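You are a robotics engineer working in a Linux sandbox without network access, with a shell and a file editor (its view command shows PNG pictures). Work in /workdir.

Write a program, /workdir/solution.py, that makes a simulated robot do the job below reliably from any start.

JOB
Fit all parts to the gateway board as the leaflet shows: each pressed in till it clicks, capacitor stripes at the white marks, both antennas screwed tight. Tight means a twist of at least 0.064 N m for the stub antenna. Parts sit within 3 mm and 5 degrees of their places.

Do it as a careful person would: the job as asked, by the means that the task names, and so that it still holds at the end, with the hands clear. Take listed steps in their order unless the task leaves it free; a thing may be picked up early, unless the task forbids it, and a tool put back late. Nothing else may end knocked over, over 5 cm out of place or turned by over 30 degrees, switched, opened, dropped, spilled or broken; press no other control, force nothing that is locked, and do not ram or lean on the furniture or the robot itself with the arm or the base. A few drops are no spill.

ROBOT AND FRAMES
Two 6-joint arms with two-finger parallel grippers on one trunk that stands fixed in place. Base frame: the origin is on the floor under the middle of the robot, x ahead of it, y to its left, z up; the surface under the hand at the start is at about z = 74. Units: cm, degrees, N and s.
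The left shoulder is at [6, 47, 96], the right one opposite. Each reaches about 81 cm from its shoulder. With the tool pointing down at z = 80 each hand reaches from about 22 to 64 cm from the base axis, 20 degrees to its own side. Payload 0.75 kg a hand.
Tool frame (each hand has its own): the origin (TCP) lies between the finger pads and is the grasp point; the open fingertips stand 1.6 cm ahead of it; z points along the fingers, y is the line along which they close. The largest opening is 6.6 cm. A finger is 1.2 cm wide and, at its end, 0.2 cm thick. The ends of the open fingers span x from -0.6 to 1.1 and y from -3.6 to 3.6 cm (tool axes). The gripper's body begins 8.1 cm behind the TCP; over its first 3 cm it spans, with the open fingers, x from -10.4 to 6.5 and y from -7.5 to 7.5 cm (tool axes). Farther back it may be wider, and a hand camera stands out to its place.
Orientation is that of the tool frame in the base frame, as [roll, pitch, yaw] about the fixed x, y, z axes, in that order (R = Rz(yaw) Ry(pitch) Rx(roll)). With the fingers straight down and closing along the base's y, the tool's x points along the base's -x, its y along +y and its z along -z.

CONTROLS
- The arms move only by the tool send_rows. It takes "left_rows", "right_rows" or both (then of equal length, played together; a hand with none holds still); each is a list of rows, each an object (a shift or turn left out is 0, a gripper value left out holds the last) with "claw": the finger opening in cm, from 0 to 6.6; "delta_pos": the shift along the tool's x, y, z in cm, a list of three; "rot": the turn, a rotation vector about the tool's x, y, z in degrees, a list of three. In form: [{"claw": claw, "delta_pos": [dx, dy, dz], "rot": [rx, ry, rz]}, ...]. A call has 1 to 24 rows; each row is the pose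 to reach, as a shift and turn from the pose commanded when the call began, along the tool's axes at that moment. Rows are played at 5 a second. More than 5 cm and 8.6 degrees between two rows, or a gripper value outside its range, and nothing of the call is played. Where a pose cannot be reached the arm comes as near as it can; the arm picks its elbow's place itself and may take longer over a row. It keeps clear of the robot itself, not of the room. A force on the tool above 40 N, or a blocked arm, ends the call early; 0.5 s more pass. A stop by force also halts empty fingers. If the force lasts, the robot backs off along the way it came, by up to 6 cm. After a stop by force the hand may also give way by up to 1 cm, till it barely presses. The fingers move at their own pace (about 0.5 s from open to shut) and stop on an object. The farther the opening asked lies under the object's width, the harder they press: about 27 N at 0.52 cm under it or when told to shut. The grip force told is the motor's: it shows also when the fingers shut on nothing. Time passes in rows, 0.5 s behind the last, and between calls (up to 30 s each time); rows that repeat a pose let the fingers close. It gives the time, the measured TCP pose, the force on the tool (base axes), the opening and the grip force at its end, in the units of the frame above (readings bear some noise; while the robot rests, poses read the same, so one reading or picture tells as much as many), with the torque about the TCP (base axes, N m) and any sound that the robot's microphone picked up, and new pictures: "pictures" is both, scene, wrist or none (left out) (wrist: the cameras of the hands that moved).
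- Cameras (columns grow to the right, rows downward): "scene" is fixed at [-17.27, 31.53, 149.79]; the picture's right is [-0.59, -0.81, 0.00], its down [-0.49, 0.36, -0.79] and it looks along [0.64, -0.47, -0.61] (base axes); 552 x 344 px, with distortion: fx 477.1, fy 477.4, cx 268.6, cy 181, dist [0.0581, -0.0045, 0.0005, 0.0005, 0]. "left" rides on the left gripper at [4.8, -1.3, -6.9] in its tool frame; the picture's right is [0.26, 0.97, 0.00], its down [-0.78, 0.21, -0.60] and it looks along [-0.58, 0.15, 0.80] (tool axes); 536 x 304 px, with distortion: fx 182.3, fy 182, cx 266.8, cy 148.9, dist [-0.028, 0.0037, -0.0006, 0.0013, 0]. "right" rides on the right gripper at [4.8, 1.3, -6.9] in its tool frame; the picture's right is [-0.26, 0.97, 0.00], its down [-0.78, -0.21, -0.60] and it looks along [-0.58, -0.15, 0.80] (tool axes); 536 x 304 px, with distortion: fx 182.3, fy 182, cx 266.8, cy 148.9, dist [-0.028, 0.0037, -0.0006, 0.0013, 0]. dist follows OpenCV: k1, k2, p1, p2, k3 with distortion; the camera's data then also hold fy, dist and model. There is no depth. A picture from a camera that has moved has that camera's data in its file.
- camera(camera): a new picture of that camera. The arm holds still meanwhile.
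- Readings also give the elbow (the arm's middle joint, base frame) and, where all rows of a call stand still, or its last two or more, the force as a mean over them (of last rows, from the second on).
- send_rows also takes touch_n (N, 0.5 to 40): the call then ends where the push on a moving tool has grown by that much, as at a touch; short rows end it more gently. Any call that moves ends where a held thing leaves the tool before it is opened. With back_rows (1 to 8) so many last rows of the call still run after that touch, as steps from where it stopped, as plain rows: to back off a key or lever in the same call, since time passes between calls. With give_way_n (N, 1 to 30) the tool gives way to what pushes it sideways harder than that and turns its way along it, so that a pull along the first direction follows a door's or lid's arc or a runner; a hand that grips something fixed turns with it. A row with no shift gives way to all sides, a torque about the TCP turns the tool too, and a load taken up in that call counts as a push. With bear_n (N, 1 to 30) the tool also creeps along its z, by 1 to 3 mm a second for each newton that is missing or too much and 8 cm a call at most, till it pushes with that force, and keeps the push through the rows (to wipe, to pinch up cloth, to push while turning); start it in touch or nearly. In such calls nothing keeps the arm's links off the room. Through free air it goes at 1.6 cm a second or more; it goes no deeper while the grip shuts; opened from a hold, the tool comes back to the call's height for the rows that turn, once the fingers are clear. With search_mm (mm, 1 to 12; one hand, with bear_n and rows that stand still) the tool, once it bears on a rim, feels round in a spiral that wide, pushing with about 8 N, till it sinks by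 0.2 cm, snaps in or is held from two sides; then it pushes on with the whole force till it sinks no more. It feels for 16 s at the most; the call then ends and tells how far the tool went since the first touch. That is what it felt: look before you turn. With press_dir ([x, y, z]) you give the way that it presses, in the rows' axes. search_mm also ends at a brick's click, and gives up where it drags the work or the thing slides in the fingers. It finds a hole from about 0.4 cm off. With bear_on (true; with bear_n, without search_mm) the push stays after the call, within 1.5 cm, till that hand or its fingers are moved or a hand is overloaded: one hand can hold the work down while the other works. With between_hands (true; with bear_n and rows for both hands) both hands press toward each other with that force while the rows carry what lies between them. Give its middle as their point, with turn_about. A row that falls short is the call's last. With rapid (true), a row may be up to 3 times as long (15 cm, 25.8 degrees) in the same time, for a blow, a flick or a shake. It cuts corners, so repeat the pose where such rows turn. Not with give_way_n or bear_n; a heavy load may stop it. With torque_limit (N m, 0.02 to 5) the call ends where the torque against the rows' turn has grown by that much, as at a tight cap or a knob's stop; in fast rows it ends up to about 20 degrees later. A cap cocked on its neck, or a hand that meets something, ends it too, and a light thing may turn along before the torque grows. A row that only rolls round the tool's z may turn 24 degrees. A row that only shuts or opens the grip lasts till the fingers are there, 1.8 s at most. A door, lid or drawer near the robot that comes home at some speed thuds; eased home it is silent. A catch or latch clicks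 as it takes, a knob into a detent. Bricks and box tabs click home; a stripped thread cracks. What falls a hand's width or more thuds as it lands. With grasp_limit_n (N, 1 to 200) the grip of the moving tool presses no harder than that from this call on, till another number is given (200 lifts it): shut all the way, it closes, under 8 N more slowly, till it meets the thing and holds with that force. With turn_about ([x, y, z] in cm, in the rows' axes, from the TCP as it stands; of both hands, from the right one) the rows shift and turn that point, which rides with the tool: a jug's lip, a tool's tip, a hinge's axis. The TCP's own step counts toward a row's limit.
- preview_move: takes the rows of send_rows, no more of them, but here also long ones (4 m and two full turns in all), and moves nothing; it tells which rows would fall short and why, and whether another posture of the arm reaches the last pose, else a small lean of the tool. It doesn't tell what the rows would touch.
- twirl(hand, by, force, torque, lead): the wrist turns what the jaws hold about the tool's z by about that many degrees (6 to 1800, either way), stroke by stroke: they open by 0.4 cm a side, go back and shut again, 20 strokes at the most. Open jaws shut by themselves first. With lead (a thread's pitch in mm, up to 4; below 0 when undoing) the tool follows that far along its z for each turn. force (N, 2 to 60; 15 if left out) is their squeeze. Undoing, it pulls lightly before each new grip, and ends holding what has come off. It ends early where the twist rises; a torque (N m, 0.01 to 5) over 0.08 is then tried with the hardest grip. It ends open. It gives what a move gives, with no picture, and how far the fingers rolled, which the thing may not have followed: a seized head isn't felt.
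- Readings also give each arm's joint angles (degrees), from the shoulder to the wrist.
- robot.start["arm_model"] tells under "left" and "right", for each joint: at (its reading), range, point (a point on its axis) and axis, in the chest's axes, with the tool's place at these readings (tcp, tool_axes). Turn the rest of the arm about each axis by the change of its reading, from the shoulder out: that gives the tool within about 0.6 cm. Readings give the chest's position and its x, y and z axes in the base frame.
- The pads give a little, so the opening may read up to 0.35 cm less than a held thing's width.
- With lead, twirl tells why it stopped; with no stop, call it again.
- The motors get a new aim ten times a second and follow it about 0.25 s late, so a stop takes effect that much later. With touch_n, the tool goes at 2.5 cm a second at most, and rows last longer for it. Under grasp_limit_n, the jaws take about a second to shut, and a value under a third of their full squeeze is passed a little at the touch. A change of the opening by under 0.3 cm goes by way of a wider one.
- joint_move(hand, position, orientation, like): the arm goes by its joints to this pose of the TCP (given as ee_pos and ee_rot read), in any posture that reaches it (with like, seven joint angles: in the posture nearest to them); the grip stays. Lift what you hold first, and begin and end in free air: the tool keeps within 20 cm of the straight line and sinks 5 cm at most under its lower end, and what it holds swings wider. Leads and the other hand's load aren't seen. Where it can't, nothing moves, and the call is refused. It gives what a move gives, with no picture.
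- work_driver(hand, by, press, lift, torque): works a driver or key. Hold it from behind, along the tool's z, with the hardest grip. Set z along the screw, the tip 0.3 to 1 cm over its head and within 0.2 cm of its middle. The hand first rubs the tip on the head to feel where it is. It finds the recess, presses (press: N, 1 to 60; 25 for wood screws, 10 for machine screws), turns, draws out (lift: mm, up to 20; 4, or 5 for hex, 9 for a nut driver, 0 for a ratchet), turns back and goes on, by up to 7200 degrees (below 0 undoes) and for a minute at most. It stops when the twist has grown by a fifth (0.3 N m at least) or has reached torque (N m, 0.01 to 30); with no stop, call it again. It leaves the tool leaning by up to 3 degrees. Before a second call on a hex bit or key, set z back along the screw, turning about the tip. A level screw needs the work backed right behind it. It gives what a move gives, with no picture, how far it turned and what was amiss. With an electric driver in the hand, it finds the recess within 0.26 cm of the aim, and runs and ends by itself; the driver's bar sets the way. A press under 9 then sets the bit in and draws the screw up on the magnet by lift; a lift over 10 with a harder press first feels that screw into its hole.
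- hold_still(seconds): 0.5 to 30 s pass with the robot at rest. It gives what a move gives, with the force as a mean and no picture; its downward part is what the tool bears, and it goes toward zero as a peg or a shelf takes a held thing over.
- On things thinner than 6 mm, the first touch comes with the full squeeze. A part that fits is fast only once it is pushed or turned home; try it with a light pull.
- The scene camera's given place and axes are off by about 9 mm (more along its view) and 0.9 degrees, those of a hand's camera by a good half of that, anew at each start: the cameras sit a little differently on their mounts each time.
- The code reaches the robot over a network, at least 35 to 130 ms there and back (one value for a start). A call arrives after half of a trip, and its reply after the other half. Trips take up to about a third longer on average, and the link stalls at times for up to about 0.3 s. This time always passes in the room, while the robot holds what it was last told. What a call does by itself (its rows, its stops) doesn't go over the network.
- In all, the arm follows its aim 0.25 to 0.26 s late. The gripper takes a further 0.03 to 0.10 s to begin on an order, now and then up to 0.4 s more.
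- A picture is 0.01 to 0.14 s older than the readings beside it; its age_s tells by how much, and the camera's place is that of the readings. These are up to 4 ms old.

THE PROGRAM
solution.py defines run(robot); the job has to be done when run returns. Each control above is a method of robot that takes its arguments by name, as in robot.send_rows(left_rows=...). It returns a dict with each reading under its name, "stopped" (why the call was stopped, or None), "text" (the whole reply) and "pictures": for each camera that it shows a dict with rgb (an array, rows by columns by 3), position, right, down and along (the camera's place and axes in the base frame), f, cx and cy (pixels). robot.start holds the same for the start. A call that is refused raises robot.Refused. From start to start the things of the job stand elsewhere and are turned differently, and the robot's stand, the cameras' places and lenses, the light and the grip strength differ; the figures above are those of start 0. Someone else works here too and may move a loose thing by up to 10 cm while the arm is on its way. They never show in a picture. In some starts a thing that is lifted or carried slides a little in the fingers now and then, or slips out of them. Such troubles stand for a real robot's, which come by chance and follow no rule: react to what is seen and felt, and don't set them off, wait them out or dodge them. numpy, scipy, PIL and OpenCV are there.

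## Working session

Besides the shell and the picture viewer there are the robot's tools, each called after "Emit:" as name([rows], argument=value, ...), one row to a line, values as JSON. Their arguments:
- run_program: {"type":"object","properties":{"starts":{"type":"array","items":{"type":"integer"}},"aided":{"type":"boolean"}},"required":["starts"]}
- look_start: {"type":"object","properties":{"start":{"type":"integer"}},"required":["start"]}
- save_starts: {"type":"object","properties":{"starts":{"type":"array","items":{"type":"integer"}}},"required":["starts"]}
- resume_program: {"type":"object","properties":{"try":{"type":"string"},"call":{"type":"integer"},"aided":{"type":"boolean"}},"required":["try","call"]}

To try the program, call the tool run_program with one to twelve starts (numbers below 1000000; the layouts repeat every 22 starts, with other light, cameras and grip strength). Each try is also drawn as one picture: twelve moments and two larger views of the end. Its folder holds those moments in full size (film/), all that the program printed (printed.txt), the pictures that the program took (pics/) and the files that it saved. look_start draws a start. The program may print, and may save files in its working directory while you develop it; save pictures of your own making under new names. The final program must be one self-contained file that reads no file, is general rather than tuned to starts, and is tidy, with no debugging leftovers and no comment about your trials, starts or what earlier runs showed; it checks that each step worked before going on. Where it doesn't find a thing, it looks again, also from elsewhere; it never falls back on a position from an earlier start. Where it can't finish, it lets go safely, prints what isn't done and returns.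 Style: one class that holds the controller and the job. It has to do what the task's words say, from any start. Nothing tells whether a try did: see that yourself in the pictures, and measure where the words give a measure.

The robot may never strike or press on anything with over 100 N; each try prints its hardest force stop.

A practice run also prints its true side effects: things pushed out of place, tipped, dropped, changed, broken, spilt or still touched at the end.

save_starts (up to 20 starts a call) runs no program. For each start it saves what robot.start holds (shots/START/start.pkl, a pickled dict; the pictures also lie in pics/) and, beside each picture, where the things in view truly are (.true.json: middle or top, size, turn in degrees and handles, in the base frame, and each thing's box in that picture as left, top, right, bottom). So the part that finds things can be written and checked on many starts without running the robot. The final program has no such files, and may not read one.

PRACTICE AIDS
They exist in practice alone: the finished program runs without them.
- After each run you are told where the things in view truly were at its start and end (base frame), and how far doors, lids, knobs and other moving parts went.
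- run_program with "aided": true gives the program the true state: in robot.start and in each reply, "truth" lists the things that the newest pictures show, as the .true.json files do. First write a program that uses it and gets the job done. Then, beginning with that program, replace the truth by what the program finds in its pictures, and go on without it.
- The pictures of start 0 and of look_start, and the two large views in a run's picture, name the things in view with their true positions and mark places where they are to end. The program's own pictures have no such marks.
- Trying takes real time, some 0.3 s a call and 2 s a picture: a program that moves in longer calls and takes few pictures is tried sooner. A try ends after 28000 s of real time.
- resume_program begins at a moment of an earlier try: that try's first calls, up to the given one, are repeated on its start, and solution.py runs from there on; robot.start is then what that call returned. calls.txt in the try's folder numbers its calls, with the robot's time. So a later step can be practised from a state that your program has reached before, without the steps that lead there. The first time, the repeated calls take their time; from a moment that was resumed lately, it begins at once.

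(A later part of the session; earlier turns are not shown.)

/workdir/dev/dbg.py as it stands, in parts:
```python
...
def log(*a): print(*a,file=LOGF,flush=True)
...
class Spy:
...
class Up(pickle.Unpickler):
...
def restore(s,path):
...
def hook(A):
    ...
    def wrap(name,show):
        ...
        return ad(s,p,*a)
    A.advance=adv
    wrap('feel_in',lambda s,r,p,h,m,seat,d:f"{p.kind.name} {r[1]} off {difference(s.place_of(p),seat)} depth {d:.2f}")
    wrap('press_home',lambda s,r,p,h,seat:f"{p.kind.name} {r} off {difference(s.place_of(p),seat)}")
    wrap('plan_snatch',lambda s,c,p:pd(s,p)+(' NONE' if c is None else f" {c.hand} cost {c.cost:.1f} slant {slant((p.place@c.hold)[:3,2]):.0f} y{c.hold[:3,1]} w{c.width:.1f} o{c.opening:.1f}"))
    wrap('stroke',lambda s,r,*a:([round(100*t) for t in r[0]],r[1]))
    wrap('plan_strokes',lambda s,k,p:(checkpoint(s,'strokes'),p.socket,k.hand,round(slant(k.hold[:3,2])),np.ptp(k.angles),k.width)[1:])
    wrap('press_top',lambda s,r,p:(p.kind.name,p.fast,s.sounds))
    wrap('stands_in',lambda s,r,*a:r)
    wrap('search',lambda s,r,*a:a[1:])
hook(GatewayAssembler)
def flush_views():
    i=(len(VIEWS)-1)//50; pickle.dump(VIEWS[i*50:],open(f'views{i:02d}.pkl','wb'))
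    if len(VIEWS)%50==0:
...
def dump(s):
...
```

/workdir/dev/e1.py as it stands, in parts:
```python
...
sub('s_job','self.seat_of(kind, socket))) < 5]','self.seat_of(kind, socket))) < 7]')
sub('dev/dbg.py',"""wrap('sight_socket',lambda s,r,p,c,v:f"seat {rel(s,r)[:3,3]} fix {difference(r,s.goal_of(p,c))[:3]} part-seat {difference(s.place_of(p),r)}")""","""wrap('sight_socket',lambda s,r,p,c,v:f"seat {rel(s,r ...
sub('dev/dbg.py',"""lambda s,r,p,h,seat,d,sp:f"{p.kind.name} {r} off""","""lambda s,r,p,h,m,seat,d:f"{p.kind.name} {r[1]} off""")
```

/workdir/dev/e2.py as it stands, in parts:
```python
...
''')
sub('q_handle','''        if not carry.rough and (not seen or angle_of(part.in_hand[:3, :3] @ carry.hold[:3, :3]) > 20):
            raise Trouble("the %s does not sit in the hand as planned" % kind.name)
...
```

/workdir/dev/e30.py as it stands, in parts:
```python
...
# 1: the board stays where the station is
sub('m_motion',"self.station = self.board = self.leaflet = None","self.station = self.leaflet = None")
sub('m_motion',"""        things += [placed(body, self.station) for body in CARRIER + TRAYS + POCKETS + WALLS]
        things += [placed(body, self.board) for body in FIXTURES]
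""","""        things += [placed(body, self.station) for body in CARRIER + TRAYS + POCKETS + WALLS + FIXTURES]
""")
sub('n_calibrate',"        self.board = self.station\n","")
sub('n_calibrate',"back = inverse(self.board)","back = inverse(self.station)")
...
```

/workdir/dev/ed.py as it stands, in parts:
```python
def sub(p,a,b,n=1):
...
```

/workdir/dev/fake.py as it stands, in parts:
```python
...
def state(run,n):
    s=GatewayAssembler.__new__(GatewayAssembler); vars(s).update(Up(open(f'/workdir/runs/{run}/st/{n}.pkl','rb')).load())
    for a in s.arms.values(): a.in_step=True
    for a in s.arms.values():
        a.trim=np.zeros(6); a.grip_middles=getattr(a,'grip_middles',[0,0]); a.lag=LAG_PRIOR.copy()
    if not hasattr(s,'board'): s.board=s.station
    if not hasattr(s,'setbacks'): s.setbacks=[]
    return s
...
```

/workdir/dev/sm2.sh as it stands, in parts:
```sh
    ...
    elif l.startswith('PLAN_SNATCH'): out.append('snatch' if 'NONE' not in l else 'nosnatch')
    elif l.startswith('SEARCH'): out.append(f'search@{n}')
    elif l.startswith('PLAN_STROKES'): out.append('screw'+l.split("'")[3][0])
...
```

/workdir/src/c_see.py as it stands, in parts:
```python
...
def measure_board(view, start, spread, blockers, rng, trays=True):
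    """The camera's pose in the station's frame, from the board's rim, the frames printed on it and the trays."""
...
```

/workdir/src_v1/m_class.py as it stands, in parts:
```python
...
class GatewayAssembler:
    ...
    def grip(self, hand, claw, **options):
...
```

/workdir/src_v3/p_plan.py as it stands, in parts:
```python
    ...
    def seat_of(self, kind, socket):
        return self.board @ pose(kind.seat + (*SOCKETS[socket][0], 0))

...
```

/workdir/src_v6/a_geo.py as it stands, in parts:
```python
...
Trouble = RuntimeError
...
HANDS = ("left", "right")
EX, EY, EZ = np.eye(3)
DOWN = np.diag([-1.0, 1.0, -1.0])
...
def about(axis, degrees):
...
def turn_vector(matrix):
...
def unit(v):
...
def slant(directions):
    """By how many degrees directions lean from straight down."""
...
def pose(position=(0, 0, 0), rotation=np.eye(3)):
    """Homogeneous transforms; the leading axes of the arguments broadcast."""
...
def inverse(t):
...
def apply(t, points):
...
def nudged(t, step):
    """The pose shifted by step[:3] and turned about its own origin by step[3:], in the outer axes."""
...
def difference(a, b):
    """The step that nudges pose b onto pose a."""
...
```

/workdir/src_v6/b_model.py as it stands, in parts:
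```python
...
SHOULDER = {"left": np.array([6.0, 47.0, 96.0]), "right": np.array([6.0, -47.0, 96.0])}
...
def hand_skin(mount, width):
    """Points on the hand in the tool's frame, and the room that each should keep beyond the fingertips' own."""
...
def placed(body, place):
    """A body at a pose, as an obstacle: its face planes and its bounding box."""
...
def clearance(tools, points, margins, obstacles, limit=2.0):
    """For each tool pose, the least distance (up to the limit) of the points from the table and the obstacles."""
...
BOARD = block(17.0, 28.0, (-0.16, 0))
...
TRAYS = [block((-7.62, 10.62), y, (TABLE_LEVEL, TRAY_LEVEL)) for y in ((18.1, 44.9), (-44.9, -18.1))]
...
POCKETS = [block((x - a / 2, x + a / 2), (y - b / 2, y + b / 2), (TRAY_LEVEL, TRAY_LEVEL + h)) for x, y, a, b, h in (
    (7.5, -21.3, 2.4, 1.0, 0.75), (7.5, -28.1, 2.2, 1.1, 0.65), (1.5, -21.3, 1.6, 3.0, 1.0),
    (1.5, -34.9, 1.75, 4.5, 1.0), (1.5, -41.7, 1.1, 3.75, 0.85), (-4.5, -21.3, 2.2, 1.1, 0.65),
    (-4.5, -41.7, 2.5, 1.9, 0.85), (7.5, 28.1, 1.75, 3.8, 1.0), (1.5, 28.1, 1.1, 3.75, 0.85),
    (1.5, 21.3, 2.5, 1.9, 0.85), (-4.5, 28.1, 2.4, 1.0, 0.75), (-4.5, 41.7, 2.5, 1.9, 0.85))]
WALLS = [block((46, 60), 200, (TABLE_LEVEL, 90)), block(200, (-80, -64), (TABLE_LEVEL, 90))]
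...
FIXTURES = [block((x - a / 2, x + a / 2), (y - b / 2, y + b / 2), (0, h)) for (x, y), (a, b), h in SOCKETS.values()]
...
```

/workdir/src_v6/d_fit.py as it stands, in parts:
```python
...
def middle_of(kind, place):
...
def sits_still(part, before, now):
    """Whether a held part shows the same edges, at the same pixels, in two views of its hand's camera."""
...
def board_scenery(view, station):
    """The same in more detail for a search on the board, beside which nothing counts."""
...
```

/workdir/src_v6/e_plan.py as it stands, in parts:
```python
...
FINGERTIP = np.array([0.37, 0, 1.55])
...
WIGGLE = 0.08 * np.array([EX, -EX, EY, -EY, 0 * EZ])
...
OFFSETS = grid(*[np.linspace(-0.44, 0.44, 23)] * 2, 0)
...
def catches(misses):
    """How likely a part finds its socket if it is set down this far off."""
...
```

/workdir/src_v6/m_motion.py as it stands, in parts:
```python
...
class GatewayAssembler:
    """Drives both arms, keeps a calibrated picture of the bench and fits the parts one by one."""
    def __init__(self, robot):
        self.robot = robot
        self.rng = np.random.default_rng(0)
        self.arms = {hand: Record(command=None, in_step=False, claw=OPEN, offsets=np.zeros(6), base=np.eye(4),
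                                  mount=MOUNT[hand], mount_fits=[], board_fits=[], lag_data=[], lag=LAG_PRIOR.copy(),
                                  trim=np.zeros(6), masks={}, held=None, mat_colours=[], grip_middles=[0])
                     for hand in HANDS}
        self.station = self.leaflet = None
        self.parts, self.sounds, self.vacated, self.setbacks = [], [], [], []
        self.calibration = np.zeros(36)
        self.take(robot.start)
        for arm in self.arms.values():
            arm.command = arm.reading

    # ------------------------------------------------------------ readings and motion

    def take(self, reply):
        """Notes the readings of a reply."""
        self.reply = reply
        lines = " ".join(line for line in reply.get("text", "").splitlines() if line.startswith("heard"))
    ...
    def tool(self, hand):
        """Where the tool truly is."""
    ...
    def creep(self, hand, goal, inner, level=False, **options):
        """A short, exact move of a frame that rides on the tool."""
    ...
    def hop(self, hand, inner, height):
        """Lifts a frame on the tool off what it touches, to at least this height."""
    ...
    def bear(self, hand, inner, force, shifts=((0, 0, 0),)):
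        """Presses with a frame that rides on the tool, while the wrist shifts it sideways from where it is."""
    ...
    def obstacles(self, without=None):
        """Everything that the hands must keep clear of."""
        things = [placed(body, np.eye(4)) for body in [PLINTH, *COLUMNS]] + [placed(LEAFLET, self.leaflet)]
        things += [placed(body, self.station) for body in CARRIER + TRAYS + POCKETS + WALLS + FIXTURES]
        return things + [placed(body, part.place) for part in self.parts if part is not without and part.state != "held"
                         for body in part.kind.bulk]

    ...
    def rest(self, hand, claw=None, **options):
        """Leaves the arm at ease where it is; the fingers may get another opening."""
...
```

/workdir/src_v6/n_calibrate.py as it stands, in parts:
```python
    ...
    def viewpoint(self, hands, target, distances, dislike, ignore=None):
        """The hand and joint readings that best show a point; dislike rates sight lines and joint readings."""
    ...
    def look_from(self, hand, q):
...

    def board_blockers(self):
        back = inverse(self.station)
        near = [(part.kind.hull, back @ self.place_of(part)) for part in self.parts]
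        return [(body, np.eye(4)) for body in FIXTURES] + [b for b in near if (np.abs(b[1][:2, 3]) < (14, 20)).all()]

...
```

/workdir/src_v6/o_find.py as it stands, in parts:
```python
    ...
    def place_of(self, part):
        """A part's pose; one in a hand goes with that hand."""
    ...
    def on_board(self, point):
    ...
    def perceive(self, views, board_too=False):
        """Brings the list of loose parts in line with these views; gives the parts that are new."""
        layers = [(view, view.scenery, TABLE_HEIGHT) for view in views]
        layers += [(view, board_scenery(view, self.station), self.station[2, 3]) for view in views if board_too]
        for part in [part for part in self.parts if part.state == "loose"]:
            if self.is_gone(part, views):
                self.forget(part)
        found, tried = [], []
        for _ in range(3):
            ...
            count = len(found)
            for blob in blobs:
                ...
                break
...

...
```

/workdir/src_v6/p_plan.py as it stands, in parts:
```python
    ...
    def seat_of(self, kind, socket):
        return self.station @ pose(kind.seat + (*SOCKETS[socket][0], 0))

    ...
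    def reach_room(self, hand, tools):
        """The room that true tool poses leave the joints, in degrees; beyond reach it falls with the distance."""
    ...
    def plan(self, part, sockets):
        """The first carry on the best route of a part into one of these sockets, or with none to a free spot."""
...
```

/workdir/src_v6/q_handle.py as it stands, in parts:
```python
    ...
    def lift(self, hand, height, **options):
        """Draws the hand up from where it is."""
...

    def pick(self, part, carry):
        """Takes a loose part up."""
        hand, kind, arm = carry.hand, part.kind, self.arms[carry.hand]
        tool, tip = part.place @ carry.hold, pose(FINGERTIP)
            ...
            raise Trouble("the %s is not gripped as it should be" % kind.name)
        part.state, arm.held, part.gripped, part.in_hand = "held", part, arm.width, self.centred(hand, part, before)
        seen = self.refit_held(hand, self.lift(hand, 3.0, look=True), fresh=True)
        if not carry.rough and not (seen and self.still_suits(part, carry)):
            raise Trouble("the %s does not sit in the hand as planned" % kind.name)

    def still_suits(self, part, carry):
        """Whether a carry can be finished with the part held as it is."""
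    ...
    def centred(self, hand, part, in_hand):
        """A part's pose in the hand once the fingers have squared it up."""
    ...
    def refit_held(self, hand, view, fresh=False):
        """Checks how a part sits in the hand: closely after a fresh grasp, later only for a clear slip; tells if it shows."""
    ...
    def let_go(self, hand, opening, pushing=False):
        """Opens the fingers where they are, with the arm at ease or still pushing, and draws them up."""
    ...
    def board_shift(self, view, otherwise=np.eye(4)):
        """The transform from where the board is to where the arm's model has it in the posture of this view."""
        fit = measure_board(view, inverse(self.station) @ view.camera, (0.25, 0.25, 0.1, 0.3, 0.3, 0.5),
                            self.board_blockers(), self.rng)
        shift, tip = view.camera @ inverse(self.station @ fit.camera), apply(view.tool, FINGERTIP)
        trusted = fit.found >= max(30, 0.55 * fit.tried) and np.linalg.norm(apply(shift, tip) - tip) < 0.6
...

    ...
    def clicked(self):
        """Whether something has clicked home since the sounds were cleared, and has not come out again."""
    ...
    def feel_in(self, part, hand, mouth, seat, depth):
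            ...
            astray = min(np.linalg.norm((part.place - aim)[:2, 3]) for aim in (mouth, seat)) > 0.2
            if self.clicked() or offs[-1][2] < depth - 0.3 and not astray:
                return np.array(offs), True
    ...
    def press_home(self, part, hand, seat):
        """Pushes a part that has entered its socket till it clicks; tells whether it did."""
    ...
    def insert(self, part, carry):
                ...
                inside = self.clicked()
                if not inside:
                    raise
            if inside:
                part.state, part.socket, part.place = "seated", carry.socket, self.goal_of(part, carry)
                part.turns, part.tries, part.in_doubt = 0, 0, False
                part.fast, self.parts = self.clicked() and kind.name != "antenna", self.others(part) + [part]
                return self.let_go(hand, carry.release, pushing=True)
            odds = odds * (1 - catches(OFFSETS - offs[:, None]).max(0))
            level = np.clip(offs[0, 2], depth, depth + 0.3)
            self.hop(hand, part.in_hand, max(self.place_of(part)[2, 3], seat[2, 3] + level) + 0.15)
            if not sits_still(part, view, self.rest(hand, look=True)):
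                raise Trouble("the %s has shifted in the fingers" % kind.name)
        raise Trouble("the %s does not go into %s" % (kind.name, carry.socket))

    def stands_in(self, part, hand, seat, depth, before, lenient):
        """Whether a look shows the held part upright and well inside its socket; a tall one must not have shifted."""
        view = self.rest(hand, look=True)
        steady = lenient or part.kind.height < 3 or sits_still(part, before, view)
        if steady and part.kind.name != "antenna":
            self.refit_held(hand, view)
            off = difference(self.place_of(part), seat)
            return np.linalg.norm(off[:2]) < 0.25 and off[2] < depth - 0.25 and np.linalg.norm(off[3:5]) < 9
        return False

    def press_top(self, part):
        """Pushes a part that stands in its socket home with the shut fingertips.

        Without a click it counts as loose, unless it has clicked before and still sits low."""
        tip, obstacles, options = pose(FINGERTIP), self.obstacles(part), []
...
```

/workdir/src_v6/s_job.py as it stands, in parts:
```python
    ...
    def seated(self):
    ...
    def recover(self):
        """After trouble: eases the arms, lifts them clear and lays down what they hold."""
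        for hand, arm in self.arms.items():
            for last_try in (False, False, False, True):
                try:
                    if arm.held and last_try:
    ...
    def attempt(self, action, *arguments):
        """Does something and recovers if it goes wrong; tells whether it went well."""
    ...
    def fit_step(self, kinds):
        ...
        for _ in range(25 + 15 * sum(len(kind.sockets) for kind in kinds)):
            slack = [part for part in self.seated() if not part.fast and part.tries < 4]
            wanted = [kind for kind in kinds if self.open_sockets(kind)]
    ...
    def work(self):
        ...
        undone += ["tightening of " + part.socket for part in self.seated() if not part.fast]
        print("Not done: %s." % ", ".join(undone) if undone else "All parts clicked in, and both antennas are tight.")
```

```bash
cd /workdir/dev; cp -r ../src ../src_v6b; python - <<'E'
from ed import *
sub('e_plan','''        self.station = self.leaflet = None
''','''        self.station = self.leaflet = None
        self.board_offset, self.board_in_doubt, self.shoves = np.eye(4), False, 0
''')
sub('e_plan','''        for arm in self.arms.values():
            arm.command = arm.reading
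''','''        for arm in self.arms.values():
            arm.command = arm.reading

    @property
    def board(self):
        """The board's pose: the station's, unless the board has come out of its carrier."""
        return self.station @ self.board_offset
''')
sub('m_motion','''CARRIER + TRAYS + POCKETS + WALLS + FIXTURES]
''','''CARRIER + TRAYS + POCKETS + WALLS]
        things += [placed(body, self.board) for body in [BOARD, *FIXTURES]]
''')
sub('n_calibrate','''    def board_blockers(self):
        back = inverse(self.station)''','''    def board_blockers(self):
        back = inverse(self.board)''')
sub('o_find','board_scenery(view, self.station), self.station[2, 3])','board_scenery(view, self.board), self.board[2, 3])')
sub('p_plan','return self.station @ pose(kind.seat','return self.board @ pose(kind.seat')
sub('q_handle','''        fit = measure_board(view, inverse(self.station) @ view.camera, (0.25, 0.25, 0.1, 0.3, 0.3, 0.5),
                            self.board_blockers(), self.rng)
        shift, tip = view.camera @ inverse(self.station @ fit.camera), apply(view.tool, FINGERTIP)''','''        fit = measure_board(view, inverse(self.board) @ view.camera, (0.25, 0.25, 0.1, 0.3, 0.3, 0.5),
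                            self.board_blockers(), self.rng, trays=not self.board_is_out())
        shift, tip = view.camera @ inverse(self.board @ fit.camera), apply(view.tool, FINGERTIP)''')
sub('q_handle','''    def pick(self, part, carry):
        """Takes a loose part up."""
''','''    def grip(self, part, carry):
        """Shuts the fingers on a part; gives its pose in the hand."""
''')
sub('q_handle','''        part.state, arm.held, part.gripped, part.in_hand = "held", part, arm.width, self.centred(hand, part, before)
        seen = self.refit_held(hand, self.lift(hand, 3.0, look=True), fresh=True)
        if not carry.rough and not (seen and self.still_suits(part, carry)):
            raise Trouble("the %s does not sit in the hand as planned" % kind.name)
''','''        return self.centred(hand, part, before)

    def pick(self, part, carry):
        """Takes a loose part up."""
        hand, arm = carry.hand, self.arms[carry.hand]
        self.board_in_doubt |= self.on_board(part.place[:3, 3])
        part.in_hand = self.grip(part, carry)
        part.state, arm.held, part.gripped = "held", part, arm.width
        seen = self.refit_held(hand, self.lift(hand, 3.0, look=True), fresh=True)
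        if not carry.rough and not (seen and self.still_suits(part, carry)):
            raise Trouble("the %s does not sit in the hand as planned" % part.kind.name)
''')
sub('q_handle','''            if self.clicked() or offs[-1][2] < depth - 0.3 and not astray:''','''            if self.clicked() or offs[-1][2] < np.clip(offs[0][2] - 0.25, depth - 0.3, depth - 0.12) and not astray:''')
sub('q_handle','''            if inside:
                part.state''','''            if not inside:
                odds = odds * (1 - catches(OFFSETS - offs[:, None]).max(0))
                level = np.clip(offs[0, 2], depth, depth + 0.3)
                inside = self.draw_back(part, hand, seat, level, view)
            if inside:
                part.state''')
sub('q_handle','''            odds = odds * (1 - catches(OFFSETS - offs[:, None]).max(0))
            level = np.clip(offs[0, 2], depth, depth + 0.3)
            self.hop(hand, part.in_hand, max(self.place_of(part)[2, 3], seat[2, 3] + level) + 0.15)
            if not sits_still(part, view, self.rest(hand, look=True)):
                raise Trouble("the %s has shifted in the fingers" % kind.name)
        raise Trouble("the %s does not go into %s" % (kind.name, carry.socket))
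''','''        raise Trouble("the %s does not go into %s" % (kind.name, carry.socket))

    def draw_back(self, part, hand, seat, level, before):
        """Lifts the held part off its socket; if the board comes along, the part is in after all and is pushed down again."""
        pressed, self.board_in_doubt = self.place_of(part), True
        self.hop(hand, part.in_hand, max(pressed[2, 3], seat[2, 3] + level) + 0.15)
        now = self.rest(hand, look=True)
        first, last = (self.board_in(view, 0.45, 18) for view in (before, now))
        if first is not None and last is not None and (last @ inverse(first) @ seat - seat)[2, 3] > 0.25:
            self.creep(hand, pressed, part.in_hand, free=False)
            self.press_home(part, hand, seat)
            return True
        if not sits_still(part, before, now):
            raise Trouble("the %s has shifted in the fingers" % part.kind.name)
        return False
''')
sub('q_handle','np.linalg.norm(off[:2]) < 0.25 and','np.linalg.norm(off[:2]) < 0.33 and')
open('/workdir/src/r_board.py','w').write('''
    # ------------------------------------------------------------ keeping the board in its carrier

    def board_is_out(self):
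        return self.board_offset[2, 3] > 0

    def board_in(self, view, spread, least):
        """The board's pose by its own print in a view, or None if fewer than that many points of it are recognised."""
        fit = measure_board(view, inverse(self.board) @ view.camera, spread * np.array([1, 1, 1, 2.5, 2.5, 3]),
                            self.board_blockers(), self.rng, trays=False)
        return view.camera @ inverse(fit.camera) if fit.found >= max(least, 0.6 * fit.tried) else None

    def locate_board(self):
        """Measures whether and how the board lies on its carrier's rim, and moves what sits on it along."""
        steps = []
        for y, spread in ((0, 0.45), (-4, 0.8), (4, 0.8), (-2, 1.2), (2, 1.2)):
            if len(steps) < 2 and all(step[2] > 0.1 for step in steps):
                spot = self.viewpoint(["right"], apply(self.station, y * EY + EZ), (17, 20, 24), lambda sights, q: slant(sights) / 2)
                board = self.board_in(self.look_from(*spot), spread, 50)
                steps += [] if board is None else [difference(inverse(self.station) @ board, np.eye(4))]
        if not steps:
            raise Trouble("the board cannot be made out")
        step, before = np.mean(steps, 0), self.board
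        self.board_offset = nudged(np.eye(4), step * (step[2] > 0.14))
        for part in self.parts:
            if self.on_board(part.place[:3, 3]):
                part.place = self.board @ inverse(before) @ part.place

    def shove_board(self):
        """Takes the board by a seated part near its middle and draws it over the carrier's opening; tells if there is such a part."""
        handles = [part for part in self.seated() if part.fast and not part.kind.cylinder]
        for part in sorted(handles, key=lambda part: np.linalg.norm((part.place - self.board)[:2, 3]))[:4]:
            carry = self.plan(part, [])
            if carry:
                step = difference(self.station @ inverse(self.board) @ part.place, part.place) * (1, 1, 0, 0, 0, 1.1)
                step[:3] += 0.2 * step[:3] / (np.linalg.norm(step[:3]) + 0.1) - 0.08 * EZ
                inner = self.grip(part, carry)
                goal = nudged(self.tool(carry.hand) @ inner, step)
                for _ in range(2):
                    self.creep(carry.hand, goal, inner)
                self.bear(carry.hand, inner, -6 * EZ, 1.5 * WIGGLE)
                self.let_go(carry.hand, carry.opening)
                return True
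        return False

    def check_board(self):
        """Sees to it that the board lies in its carrier."""
        self.locate_board()
        while self.board_is_out() and self.shoves < 14:
            if not self.shove_board():
                return
            self.shoves += 1
            self.locate_board()
        self.board_in_doubt = False
''')
sub('s_job','''        for hand, arm in self.arms.items():
            for last_try''','''        for hand, arm in self.arms.items():
            self.board_in_doubt |= self.station is not None and self.on_board(self.tool(hand)[:3, 3])
            for last_try''')
sub('s_job','''            slack = [part''','''            if self.board_in_doubt:
                self.attempt(self.check_board)
            slack = [part''')
sub('s_job','''        print("Not done''','''        undone += ["putting the board back in its carrier"] * int(self.board_is_out())
        print("Not done''')
sub('dev/dbg.py','''    wrap('stands_in',lambda s,r,*a:r)
''','''    wrap('stands_in',lambda s,r,*a:r)
    wrap('draw_back',lambda s,r,*a:r)
    wrap('locate_board',lambda s,r,*a:difference(s.board_offset,np.eye(4)))
    wrap('shove_board',lambda s,r,*a:r)
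''')
sub('dev/sm2.sh','''    elif l.startswith('SEARCH')''','''    elif l.startswith('DRAW_BACK True'): out.append('CAUGHT')
    elif l.startswith('SHOVE_BOARD'): out.append(f'SHOVE@{n}')
    elif l.startswith('SEARCH')''')
sub('dev/fake.py',"    if not hasattr(s,'board'): s.board=s.station\n","    if not hasattr(s,'board_offset'): s.board_offset=np.eye(4); s.board_in_doubt=False; s.shoves=0\n")
E
grep -n "cylinder" ../src/b_parts.py; grep -n CHECKPOINT ../runs/028_start23/log.txt | awk '$2>600 && $2<700' | cut -c1-100; grep -n "^def nudged" -A6 ../src/a_geo.py; grep -n "^def difference" -A6 ../src/a_geo.py
```

```text
100:def model(name, sockets, colour, pieces, bulk, symmetry, ups, seat, cylinder=False):
109:                  cylinder=cylinder, grasps=None)
820:CHECKPOINT 615 capacitor [33.  -5.2 75.1] up[ 0.5  -0.86 -0.  ] m1.03 t1308 cpu 190
825:CHECKPOINT 618 capacitor [32.9 -5.4 75. ] up[ 0.66 -0.75  0.01] m0.97 ex t1316 cpu 192
861:CHECKPOINT 645 capacitor [ 51.2 -52.7  76.2] up[-0.08 -0.18  0.98] m0.83 lean t1360 cpu 196
866:CHECKPOINT 648 capacitor [ 51.2 -52.7  76.3] up[ 0.   -0.25  0.97] m0.92 ex lean t1368 cpu 198
902:CHECKPOINT 675 orange radio card [ 50.6 -59.7  75.1] up[-1.  0.  0.] m0.95 t1415 cpu 200
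907:CHECKPOINT 678 orange radio card [ 50.7 -59.6  75.2] up[-1.    0.   -0.01] m1.15 ex t1423 cpu 20
922:CHECKPOINT 689 orange radio card [ 32.4 -30.9  74.6] up[-1.  0. -0.] m1.15 t1446 cpu 205
927:CHECKPOINT 692 orange radio card [ 32.3 -31.   74.5] up[-1.   -0.   -0.02] m1.08 ex t1455 cpu 20
72:def nudged(t, step):
73-    """The pose shifted by step[:3] and turned about its own origin by step[3:], in the outer axes."""
74-    step = np.asarray(step, float)
75-    return pose(t[..., :3, 3] + step[..., :3], turn(step[..., 3:]) @ t[..., :3, :3])
76-
77-
78-def shifted(t, shift):
82:def difference(a, b):
83-    """The step that nudges pose b onto pose a."""
84-    return np.concatenate([a[..., :3, 3] - b[..., :3, 3], turn_vector(a[..., :3, :3] @ b[..., :3, :3].swapaxes(-1, -2))], -1)
85-
86-
87-def along_lines(lines, spacing):
88-    """Points spread over line segments, and the segments' directions there."""Traceback (most recent call last):
  File "<stdin>", line 2, in <module>
  File "/workdir/dev/ed.py", line 2, in sub
    p='/workdir/'+(p if '/' in p else 'src/'+p+'.py'); s=open(p).read(); assert a in s,(p,a[:80]); open(p,'w').write(s.replace(a,b) if n==0 else s.replace(a,b,n))
                                                                                ^^^^^^
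AssertionError: ('/workdir/src/e_plan.py', '        self.station = self.leaflet = None\n')
```

```bash
cd /workdir/dev; python - <<'E'
from ed import *
sub('m_motion','''        self.station = self.leaflet = None
''','''        self.station = self.leaflet = None
        self.board_offset, self.board_in_doubt, self.shoves = np.eye(4), False, 0
''')
sub('m_motion','''        for arm in self.arms.values():
            arm.command = arm.reading
''','''        for arm in self.arms.values():
            arm.command = arm.reading

    @property
    def board(self):
        """The board's pose: the station's, unless the board has come out of its carrier."""
        return self.station @ self.board_offset
''')
sub('m_motion','''CARRIER + TRAYS + POCKETS + WALLS + FIXTURES]
''','''CARRIER + TRAYS + POCKETS + WALLS]
        things += [placed(body, self.board) for body in [BOARD, *FIXTURES]]
''')
sub('n_calibrate','''    def board_blockers(self):
        back = inverse(self.station)''','''    def board_blockers(self):
        back = inverse(self.board)''')
sub('o_find','board_scenery(view, self.station), self.station[2, 3])','board_scenery(view, self.board), self.board[2, 3])')
sub('p_plan','return self.station @ pose(kind.seat','return self.board @ pose(kind.seat')
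sub('q_handle','''        fit = measure_board(view, inverse(self.station) @ view.camera, (0.25, 0.25, 0.1, 0.3, 0.3, 0.5),
                            self.board_blockers(), self.rng)
        shift, tip = view.camera @ inverse(self.station @ fit.camera), apply(view.tool, FINGERTIP)''','''        fit = measure_board(view, inverse(self.board) @ view.camera, (0.25, 0.25, 0.1, 0.3, 0.3, 0.5),
                            self.board_blockers(), self.rng, trays=not self.board_is_out())
        shift, tip = view.camera @ inverse(self.board @ fit.camera), apply(view.tool, FINGERTIP)''')
sub('q_handle','''    def pick(self, part, carry):
        """Takes a loose part up."""
''','''    def grip(self, part, carry):
        """Shuts the fingers on a part; gives its pose in the hand."""
''')
sub('q_handle','''        part.state, arm.held, part.gripped, part.in_hand = "held", part, arm.width, self.centred(hand, part, before)
        seen = self.refit_held(hand, self.lift(hand, 3.0, look=True), fresh=True)
        if not carry.rough and not (seen and self.still_suits(part, carry)):
            raise Trouble("the %s does not sit in the hand as planned" % kind.name)
''','''        return self.centred(hand, part, before)

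    def pick(self, part, carry):
        """Takes a loose part up."""
        hand, arm = carry.hand, self.arms[carry.hand]
        self.board_in_doubt |= self.on_board(part.place[:3, 3])
        part.in_hand = self.grip(part, carry)
        part.state, arm.held, part.gripped = "held", part, arm.width
        seen = self.refit_held(hand, self.lift(hand, 3.0, look=True), fresh=True)
        if not carry.rough and not (seen and self.still_suits(part, carry)):
            raise Trouble("the %s does not sit in the hand as planned" % part.kind.name)
''')
sub('q_handle','''            if self.clicked() or offs[-1][2] < depth - 0.3 and not astray:''','''            if self.clicked() or offs[-1][2] < np.clip(offs[0][2] - 0.25, depth - 0.3, depth - 0.12) and not astray:''')
sub('q_handle','''            if inside:
                part.state''','''            if not inside:
                odds = odds * (1 - catches(OFFSETS - offs[:, None]).max(0))
                level = np.clip(offs[0, 2], depth, depth + 0.3)
                inside = self.draw_back(part, hand, seat, level, view)
            if inside:
                part.state''')
sub('q_handle','''            odds = odds * (1 - catches(OFFSETS - offs[:, None]).max(0))
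            level = np.clip(offs[0, 2], depth, depth + 0.3)
            self.hop(hand, part.in_hand, max(self.place_of(part)[2, 3], seat[2, 3] + level) + 0.15)
            if not sits_still(part, view, self.rest(hand, look=True)):
                raise Trouble("the %s has shifted in the fingers" % kind.name)
        raise Trouble("the %s does not go into %s" % (kind.name, carry.socket))
''','''        raise Trouble("the %s does not go into %s" % (kind.name, carry.socket))

    def draw_back(self, part, hand, seat, level, before):
        """Lifts the held part off its socket; if the board comes along, the part is in after all and is pushed down again."""
        pressed, self.board_in_doubt = self.place_of(part), True
        self.hop(hand, part.in_hand, max(pressed[2, 3], seat[2, 3] + level) + 0.15)
        now = self.rest(hand, look=True)
        first, last = (self.board_in(view, 0.45, 18) for view in (before, now))
        if first is not None and last is not None and (last @ inverse(first) @ seat - seat)[2, 3] > 0.25:
            self.creep(hand, pressed, part.in_hand, free=False)
            self.press_home(part, hand, seat)
            return True
        if not sits_still(part, before, now):
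            raise Trouble("the %s has shifted in the fingers" % part.kind.name)
        return False
''')
sub('q_handle','np.linalg.norm(off[:2]) < 0.25 and','np.linalg.norm(off[:2]) < 0.33 and')
open('/workdir/src/r_board.py','w').write('''
    # ------------------------------------------------------------ keeping the board in its carrier

    def board_is_out(self):
        return self.board_offset[2, 3] > 0

    def board_in(self, view, spread, least):
        """The board's pose by its own print in a view, or None if fewer than that many points of it are recognised."""
        fit = measure_board(view, inverse(self.board) @ view.camera, spread * np.array([1, 1, 1, 2.5, 2.5, 3]),
                            self.board_blockers(), self.rng, trays=False)
        return view.camera @ inverse(fit.camera) if fit.found >= max(least, 0.6 * fit.tried) else None

    def locate_board(self):
        """Measures whether and how the board lies on its carrier's rim, and moves what sits on it along."""
        steps = []
        for y, spread in ((0, 0.45), (-4, 0.8), (4, 0.8), (-2, 1.2), (2, 1.2)):
            if len(steps) < 2 and all(step[2] > 0.1 for step in steps):
                spot = self.viewpoint(["right"], apply(self.station, y * EY + EZ), (17, 20, 24), lambda sights, q: slant(sights) / 2)
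                board = self.board_in(self.look_from(*spot), spread, 50)
                steps += [] if board is None else [difference(inverse(self.station) @ board, np.eye(4))]
        if not steps:
            raise Trouble("the board cannot be made out")
        step, before = np.mean(steps, 0), self.board
        self.board_offset = nudged(np.eye(4), step * (step[2] > 0.14))
        for part in self.parts:
            if self.on_board(part.place[:3, 3]):
                part.place = self.board @ inverse(before) @ part.place

    def shove_board(self):
        """Takes the board by a seated part near its middle and draws it over the carrier's opening; tells if there is such a part."""
        handles = [part for part in self.seated() if part.fast and not part.kind.cylinder]
        for part in sorted(handles, key=lambda part: np.linalg.norm((part.place - self.board)[:2, 3]))[:4]:
            carry = self.plan(part, [])
            if carry:
                step = difference(self.station @ inverse(self.board) @ part.place, part.place) * (1, 1, 0, 0, 0, 1.1)
                step[:3] += 0.2 * step[:3] / (np.linalg.norm(step[:3]) + 0.1) - 0.08 * EZ
                inner = self.grip(part, carry)
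                goal = nudged(self.tool(carry.hand) @ inner, step)
                for _ in range(2):
                    self.creep(carry.hand, goal, inner)
                self.bear(carry.hand, inner, -6 * EZ, 1.5 * WIGGLE)
                self.let_go(carry.hand, carry.opening)
                return True
        return False

    def check_board(self):
        """Sees to it that the board lies in its carrier."""
        self.locate_board()
        while self.board_is_out() and self.shoves < 14:
            self.shoves += 1
            if not self.shove_board():
                self.shoves -= 1
                return
            self.locate_board()
        self.board_in_doubt = False
''')
sub('s_job','''        for hand, arm in self.arms.items():
            for last_try''','''        for hand, arm in self.arms.items():
            self.board_in_doubt |= self.station is not None and self.on_board(self.tool(hand)[:3, 3])
            for last_try''')
sub('s_job','''            slack = [part''','''            if self.board_in_doubt:
                self.attempt(self.check_board)
            slack = [part''')
sub('s_job','''        print("Not done''','''        undone += ["putting the board back in its carrier"] * int(self.board_is_out())
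        print("Not done''')
sub('dev/dbg.py','''    wrap('stands_in',lambda s,r,*a:r)
''','''    wrap('stands_in',lambda s,r,*a:r)
    wrap('draw_back',lambda s,r,*a:r)
    wrap('locate_board',lambda s,r,*a:difference(s.board_offset,np.eye(4)))
    wrap('shove_board',lambda s,r,*a:r)
''')
sub('dev/sm2.sh','''    elif l.startswith('SEARCH')''','''    elif l.startswith('DRAW_BACK True'): out.append('CAUGHT')
    elif l.startswith('SHOVE_BOARD'): out.append(f'SHOVE@{n}')
    elif l.startswith('SEARCH')''')
sub('dev/fake.py',"    if not hasattr(s,'board'): s.board=s.station\n","    if not hasattr(s,'board_offset'): s.board_offset=np.eye(4); s.board_in_doubt=False; s.shoves=0\n")
E
cat > x14.py <<'E'
def run(robot):
    s=GatewayAssembler(Spy(robot))
    try:
        t=robot.start['clock']
        restore(s,'/workdir/runs/028_start23/st/675.pkl' if abs(t-1415)<3 else '/workdir/runs/028_start41/st/750.pkl')
        s.board_in_doubt=True
        s.attempt(s.check_board)
        log('TRUTH',[(t['name'][:5],t['centre'],t['yaw']) for t in s.robot.truth if 'can' in t['name']])
    except Exception: log(traceback.format_exc())
    dump(s)
E
cd ..; ./build.sh dev/x14.py; sed -n 95,171p src/b_parts.py
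```

```text
2846 solution.py
    up = unit(np.array(up, float))
    axis = unit(np.cross(up, EZ)) if abs(up[2]) < 1 else EX
    return pose(-((corners - middle) @ up).min() * EZ, about(axis, slant(-up))) @ pose(-middle)


def model(name, sockets, colour, pieces, bulk, symmetry, ups, seat, cylinder=False):
    """A kind of part: its visible pieces, the plain bodies that enclose it and how often it repeats in a turn."""
    corners = np.concatenate([piece.vertices for piece in pieces])
    return Record(name=name, sockets=sockets, colour=colour, pieces=pieces, bulk=bulk, hull=solid(corners),
                  rests=np.array([resting(corners, bulk[0].vertices.mean(0), up) for up in ups]),
                  height=corners[:, 2].max(), area=np.sort(np.ptp(bulk[0].vertices, axis=0))[::2].prod(),
                  symmetry=about(EZ, np.arange(0, 360, 360 // symmetry)),
                  materials=np.array([MATERIALS.index(piece.material) for piece in pieces] + [-1]),
                  samples=surface_samples(pieces, 260), edges=edge_samples(pieces), seat=np.array(seat),
                  cylinder=cylinder, grasps=None)


def shield_can(name, socket, x, y):
    pieces = [block(x - 0.02, y - 0.02, (0, 1.19), "mirror"), block(x - 0.02, y - 0.02, (1.19, 1.2), "white")]
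    return model(name, [socket], "white", pieces, [block(x, y, (0, 1.2))], 4 if x == y else 2, [EZ, -EZ], (0, 0, 0))


def heat_sink():
    fins = [block(2.58, y, (0.22, 2.0), "black") for y in ((-1.22, -1.12), (1.12, 1.22))] + [block(2.5, 2.24, (0.22, 1.96), "fin")]
    return model("heat sink", ["U1", "U2"], "black", [block(2.58, 4.37, (0, 0.22), "black")] + fins,
                 [block(2.6, 2.46, (0, 2.0)), block(2.6, 4.4, (0, 0.25))], 2, [EZ, EX, -EZ], (0, 0, 0.22))


def fuse(colour, socket):
    pieces = [block(1.78, 0.38, (0.65, 1.72), colour), block(1.88, 0.48, (1.72, 1.88), colour)]
    pieces += [block(x, 0.06, (0, 0.65), "pale") for x in ((-0.72, -0.2), (0.2, 0.72))]
    return model(colour + " fuse", [socket], colour, pieces, [block(1.85, 0.5, (0.65, 1.9)), block(1.44, 0.08, (0, 0.65))], 2, [(0, 1, 0.055)], (0, 0, 0.2))


def terminal_plug(ways, socket):
    bulk = [block((-0.66, 0.69), 0.762 * ways - 0.03, (0.9, 2.49), "green"), block((-0.25, 0.65), 0.762 * ways - 0.2, (0, 0.9), "green")]
    pieces = list(bulk)
    for y in 0.762 * (np.arange(ways) - (ways - 1) / 2):
        pieces += [block((-0.67, -0.66), (y - 0.22, y + 0.22), (1.28, 1.8), "hole"),
                   rod(0.45, (2.49, 2.5), "screw", (0.1, y), 8)]
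    return model("%d-way plug" % ways, [socket], "green", pieces, bulk, 1, [EZ, EX, -EX, EY, -EY, -EZ], (-0.28, 0, 0.08))


def relay():
    pieces = [block(2.3, 1.5, (1.08, 3.35), "orange"), block(2.24, 1.44, (0.82, 1.08), "shade")]
    pieces += [block(x, (y - 0.03, y + 0.03), (0, 0.8), "shade") for x in ((-0.85, -0.3), (0.3, 0.85)) for y in (-0.4, 0.4)]
    return model("relay", ["K1", "K2", "K3"], "orange", pieces, [block(2.4, 1.6, (0.8, 3.4)), block(1.7, 0.88, (0, 0.8))], 2, [EZ, EX, EY, -EZ], (-0.05, 0, 0.18))


def capacitor():
    body = solid(np.r_[rod(2.14, (0.65, 3.52)).vertices, rod(2.04, (0.6, 3.57)).vertices], "navy")
    arc = np.radians(np.linspace(-24, 24, 4))
    stripe = solid([(-r * np.cos(a), r * np.sin(a), z) for a in arc for r in (0.86, 1.09) for z in (0.62, 3.575)], "pale")
    pieces = [body, stripe, rod(1.6, (3.57, 3.58), "disc")] + [rod(0.17, (0, 0.6), "pin", (x, 0), 5) for x in (-0.5, 0.5)]
    return model("capacitor", ["C1", "C2"], "navy", pieces, [rod(2.18, (0.6, 3.6)), block(1.15, 0.15, (0, 0.6))], 1,
                 [*about(EZ, np.arange(0, 360, 30)) @ EX, -EZ], (0, 0, -0.55), True)


def radio_card(colour, socket, key):
    pieces = [block(1.1, 3.37, (0.7, 3.49), "white"), block(0.95, 3.1, (3.49, 3.5), colour)]
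    pieces += [block(0.16, y, (0, 0.7), "gold") for y in ((-1.4, key - 0.25), (key + 0.25, 1.4))]
    pieces += [block((-0.56, -0.55), 1.9, (1.35, 2.0), "print"), block((-0.56, -0.55), 2.3, (2.35, 2.8), "print")]
    return model(colour + " radio card", [socket], "white", pieces, [block(1.16, 3.4, (0.7, 3.5)), block(0.16, 2.8, (0, 0.7))], 1, [-EX, EX, EY, -EY, -EZ], (0, 0, 0.2))


def antenna():
    pieces = [rod((1.15, 1.0), (1.0, 5.7), "black", sides=12), rod(1.4, (0, 1.0), "black", sides=12)]
    bulk = [rod(1.13, (1.3, 3.3), sides=12), pieces[1], rod(1.13, (1.0, 5.8), sides=12)]
    return model("antenna", ["ANT1", "ANT2"], "black", pieces, bulk, 12, [EZ, (1, 0, 0.05)], (0, 0, 0.5), True)


# The leaflet's steps, in order.
STEPS = ([shield_can("medium can", "SH1", 2.9, 3.7), shield_can("small can", "SH2", 2.7, 2.7),
          shield_can("long can", "SH3", 2.5, 4.9)], [heat_sink()], [fuse("red", "F1"), fuse("blue", "F2")],
         [terminal_plug(3, "J1"), terminal_plug(4, "J2"), terminal_plug(5, "J3")], [relay()], [capacitor()],
         [radio_card("orange", "M1", 0.5), radio_card("purple", "M2", -0.5)], [antenna()])
MODELS = [kind for step in STEPS for kind in step]
```

Emit:
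resume_program(try="028_start23", call=675, aided=true)

```text
start 23: the program ran to its end; ended at 1419 s after 2 calls; force stops 0; side effects: none; picture: runs/029_start23/film.png
truly, at the start (base frame, cm): medium shield can middle [49.6, 20.3, 74.6], turned -151.0 degrees; small shield can middle [44.0, -75.7, 75.0], turned 128.0 degrees; long shield can middle [60.8, 3.9, 74.9], turned 37.0 degrees; heat sink middle [67.7, -52.5, 75.0], turned -16.0 degrees; heat sink middle [49.5, 3.3, 75.5], turned -75.0 degrees; blade fuse middle [30.9, -31.5, 74.2], turned 113.0 degrees; blade fuse middle [35.8, -38.5, 74.2], turned -142.0 degrees; three-way terminal plug middle [33.3, -64.0, 75.2], turned -55.0 degrees; four-way terminal plug middle [55.7, 18.9, 75.2], turned -78.0 degrees; five-way terminal plug middle [63.0, -42.1, 75.2], turned -118.0 degrees; plug-in relay middle [53.7, -3.9, 76.2], turned 158.0 degrees; plug-in relay middle [46.7, -47.5, 75.2], turned 90.0 degrees; plug-in relay middle [62.1, -6.4, 75.7], turned -148.0 degrees; capacitor middle [51.3, -52.6, 76.2], turned 26.0 degrees; capacitor middle [30.6, -51.6, 75.1], turned 127.0 degrees; radio card middle [50.7, -59.5, 75.1], turned -103.0 degrees
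truly, at the end (base frame, cm): medium shield can middle [53.8, -24.0, 77.3], turned -89.0 degrees; small shield can middle [53.8, -29.2, 77.2], turned -89.0 degrees; long shield can middle [53.8, -35.2, 77.2], turned -90.0 degrees; heat sink middle [49.1, -26.2, 78.1], turned 91.0 degrees; heat sink middle [48.0, -31.6, 77.9], turned -89.0 degrees; blade fuse middle [42.4, -31.6, 77.8], turned -90.0 degrees; blade fuse middle [42.4, -34.2, 77.8], turned -90.0 degrees; three-way terminal plug middle [42.0, -18.4, 77.9], turned -90.0 degrees; four-way terminal plug middle [40.8, -22.6, 77.6], turned -96.0 degrees; five-way terminal plug middle [42.0, -27.3, 77.9], turned -90.0 degrees; plug-in relay middle [42.4, -37.0, 78.8], turned -90.0 degrees; plug-in relay middle [36.3, -50.8, 75.2], turned 117.0 degrees; plug-in relay middle [42.1, -40.3, 78.5], turned -66.0 degrees; capacitor middle [47.0, -20.2, 77.7], turned 171.0 degrees; capacitor middle [51.3, -17.6, 77.7], turned -142.0 degrees; radio card middle [50.7, -59.5, 75.1], turned -103.0 degrees
t 1418.8 seated 15
```

```bash
cd /workdir; cut -c1-200 runs/029_start23/log.txt | tail -12; ls src; cat dev/x13.py; python -m py_compile solution.py && echo ok
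```

```text
  #676 t1417.5 travel/look_from r [ 0.66 -2.34  9.68] z [ 0.    0.4  -0.91] F [12.  3. -3.] w 3.65 0.1  
  #677 t1418.8 rest/look_from r [ 0.64 -2.36  9.71] z [ 0.    0.41 -0.91] F [ 0. -0. -1.] w 6.58 0.0  
LOCATE_BOARD [0. 0. 0. 0. 0. 0.] (0.4s)
TRUTH [('mediu', [53.8, -24.0, 77.3], -89.0), ('small', [53.8, -29.2, 77.2], -89.0), ('long ', [53.8, -35.2, 77.2], -90.0)]
CHECKPOINT 677 end cpu 3
real 2186.0057752132416 cpu 3.155041542 mem 135
a_geo.py
b_model.py
b_parts.py
c_see.py
d_fit.py
e_plan.py
m_motion.py
n_calibrate.py
o_find.py
p_plan.py
q_handle.py
r_board.py
r_screw.py
s_job.py
z_run.py
TIME_LIMIT=1700
STEPS=(STEPS[3],STEPS[5],STEPS[6],STEPS[7])
def run(robot):
    s=GatewayAssembler(Spy(robot))
    try: s.work()
    except Exception: log(traceback.format_exc()); print('CRASH')
    dump(s)
ok
```

```bash
cd /workdir/dev; ./cl.sh 028_start32 86 104 220 | grep -v "^ #" ; cat t115.py; sed -n 1,60p ../src/b_model.py | grep -n "JOINT_LOW\|JOINT_HIGH\|UPPER_ARM\|SHOULDER\|HAND_LENGTH"
```

```text
CHECKPOINT 87 purple radio card [43.5 -2.3 74.6] up[-1 -0.01 -0.01] m0.99 cpu 70
PERCEIVE purple radio card [43.5 -2.4 74.5] up[-1 0 -0.02] m1.20 ex 
CHECKPOINT 90 orange radio card [35.4 -75.2 74.5] up[-1 0 -0.01] m0.92 cpu 72
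PERCEIVE orange radio card [35.3 -75.2 74.6] up[-1 0 -0.01] m1.25 ex 
PERCEIVE long can [75 -9.4 74.6] up[-0.01 0 1 ] m0.83; blue fuse [68 -17.8 74.2] up[0 1 0.05] m1.32 
SEARCH (False,) 
CHECKPOINT 95 long can [75 -9.4 74.6] up[-0.01 0 1 ] m0.83 cpu 76
PERCEIVE long can [75.1 -9.5 74.5] up[0.02 0 1 ] m0.65 ex 
CHECKPOINT 98 long can [75.1 -9.5 74.5] up[0.02 0 1 ] m0.65 ex cpu 77
PLAN long can [75.1 -9.5 74.5] up[0.02 0 1 ] m0.65 ex NONE 
PLAN_SNATCH long can [75.1 -9.5 74.5] up[0.02 0 1 ] m0.65 ex NONE 
TROUBLE no way to grasp the long can
CHECKPOINT 98 long can [75.1 -9.5 74.5] up[0.02 0 1 ] m0.65 cpu 78
PERCEIVE long can [75.1 -9.4 74.5] up[-0.02 0 1 ] m0.69 ex 
CHECKPOINT 101 long can [75.1 -9.4 74.5] up[-0.02 0 1 ] m0.69 ex cpu 79
PLAN long can [75.1 -9.4 74.5] up[-0.02 0 1 ] m0.69 ex NONE 
PLAN_SNATCH long can [75.1 -9.4 74.5] up[-0.02 0 1 ] m0.69 ex NONE 
TROUBLE no way to grasp the long can
CHECKPOINT 101 long can [75.1 -9.4 74.5] up[-0.02 0 1 ] m0.69 cpu 79
PERCEIVE long can [75.1 -9.4 74.6] up[0.02 0 1 ] m0.63 ex 
CHECKPOINT 104 long can [75.1 -9.4 74.6] up[0.02 0 1 ] m0.63 ex cpu 81
PLAN long can [75.1 -9.4 74.6] up[0.02 0 1 ] m0.63 ex NONE 
PLAN_SNATCH long can [75.1 -9.4 74.6] up[0.02 0 1 ] m0.63 ex NONE 
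TROUBLE no way to grasp the long can
CHECKPOINT 104 long can [75.1 -9.4 74.6] up[0.02 0 1 ] m0.63 cpu 81
from fake import *
import sys,re
# replan at the checkpoints of a run
for run in sys.argv[2:]:
    L=open(f'/workdir/runs/{run}/log.txt').read().split('\n')
    for i,l in enumerate(L):
        if l.startswith('CHECKPOINT') and i+1<len(L) and L[i+1].startswith('PLAN ') and re.search(sys.argv[1],l):
            n=int(l.split()[1]); s=state(run,n); c=np.array([float(x) for x in re.search(r'\[([^\]]*)\]',l)[1].split()])
            p=min((p for p in s.parts if p.state=='loose'),key=lambda p:np.linalg.norm(middle_of(p.kind,p.place)-c))
            so=s.open_sockets(p.kind); t0=time.time(); k=s.plan(p,so[:1 if len(p.kind.sockets)>2 else 2])
            old=L[i+1].split('->')[-1] if '->' in L[i+1] else 'NONE'
            print(run[4:],n,p.kind.name[:6],re.sub(' +',' ',re.sub(r' camup[^(]*|more. |slant ','',old)),'\n      =>','NONE' if k is None else re.sub(' +',' ',f"{k.hand} {k.socket} {slant((p.place@k.hold)[:3,2]):.0f}>{slant((k.goal@k.hold)[:3,2]):.0f} +{k.opening-k.width:.1f}/{k.release-k.width:.1f} tip{apply(k.hold,FINGERTIP).round(2)} y{k.hold[:3,1].round(2)} room {s.room_on_board(k.hand,k.goal@k.hold,k.width):.2f}"),'%.1fs'%(time.time()-t0))
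57:UPPER_ARM, FOREARM, HAND_LENGTH = 30.587, 30.0, 19.975
58:SHOULDER = {"left": np.array([6.0, 47.0, 96.0]), "right": np.array([6.0, -47.0, 96.0])}
60:JOINT_LOW = np.array([-170, -165, 14, -168, -98, -168])
```

```bash
cd /workdir/dev; cat > t125.py <<'E'
from fake import *
s=state('028_start32',98); p=[p for p in s.parts if p.kind.name=='long can'][0]
print(p.place[:3,3],turn_vector(p.place[:3,:3]),'leaflet',s.leaflet[:3,3],apply(inverse(s.leaflet),p.place[:3,3]),'station',s.station[:3,3])
obs=s.obstacles(p); rng=np.random.default_rng(0)
mid=middle_of(p.kind,p.place)
for hand in HANDS:
  print(hand,np.linalg.norm(mid-SHOULDER[hand]))
  out=unit((mid-SHOULDER[hand])*[1,1,0]); head=np.degrees(np.arctan2(out[1],out[0]))
  for back in (0,0.6,1.2):
    best=[]
    for lean in range(45,85,3):
      for dh in (-10,0,10):
        for spin in range(0,360,15):
            R=about(EZ,head+dh)@about(EY,-lean)@about(EZ,spin)@DOWN
            T=pose(mid-back*out+0.7*EZ,R)@pose(-FINGERTIP)
            r=s.reach_room(hand,T[None])[0]
            if r>-2: best.append((round(float(clearance(T[None],*hand_skin(s.arms[hand].mount,0),obs,1.0)[0]),2),round(r),lean,dh,spin))
    best.sort(reverse=True); print(back,best[:6])
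E
python t125.py; grep -n "^BRACKET\|^RAIL\|^MOUNT" -A2 ../src/b_model.py; python t55.py 028_start32 97,98,100
```

```text
[75.069 -9.457 73.92 ] [ -0.24   -1.326 -19.041] leaflet [ 74.81  -33.376  74.   ] [ 2.555 23.784 -0.08 ] station [ 52.759 -25.255  76.6  ]
left 91.74409618361351
0 []
0.6 []
1.2 []
right 81.48578384656223
0 []
0.6 []
1.2 []
66:MOUNT = {"right": pose([4.8, 1.27, -6.95], CAMERA_AXES),
67-         "left": pose([4.8, -1.27, -6.95], MIRROR @ CAMERA_AXES @ np.diag([-1.0, 1, 1]))}
68-JOINT_STIFFNESS = np.array([200, 230, 200, 100, 110, 30])  # N m per radian
--
90:BRACKET = solid([(x, y, z) for x, z in ((-2, -11.5), (-6.3, -11.5), (-10.4, -9.6), (-11.3, -12), (-2, -14))
91-                 for y in (-2.3, 2.3)])
92:RAIL = block(4.4, 15.0, (-11.5, -8.1))
93-PLINTH = block((-20, 18.5), 160, (0, 85))
94-COLUMNS = [rod(15, (85, 100), at=shoulder[:2], sides=12) for shoulder in SHOULDER.values()]
```

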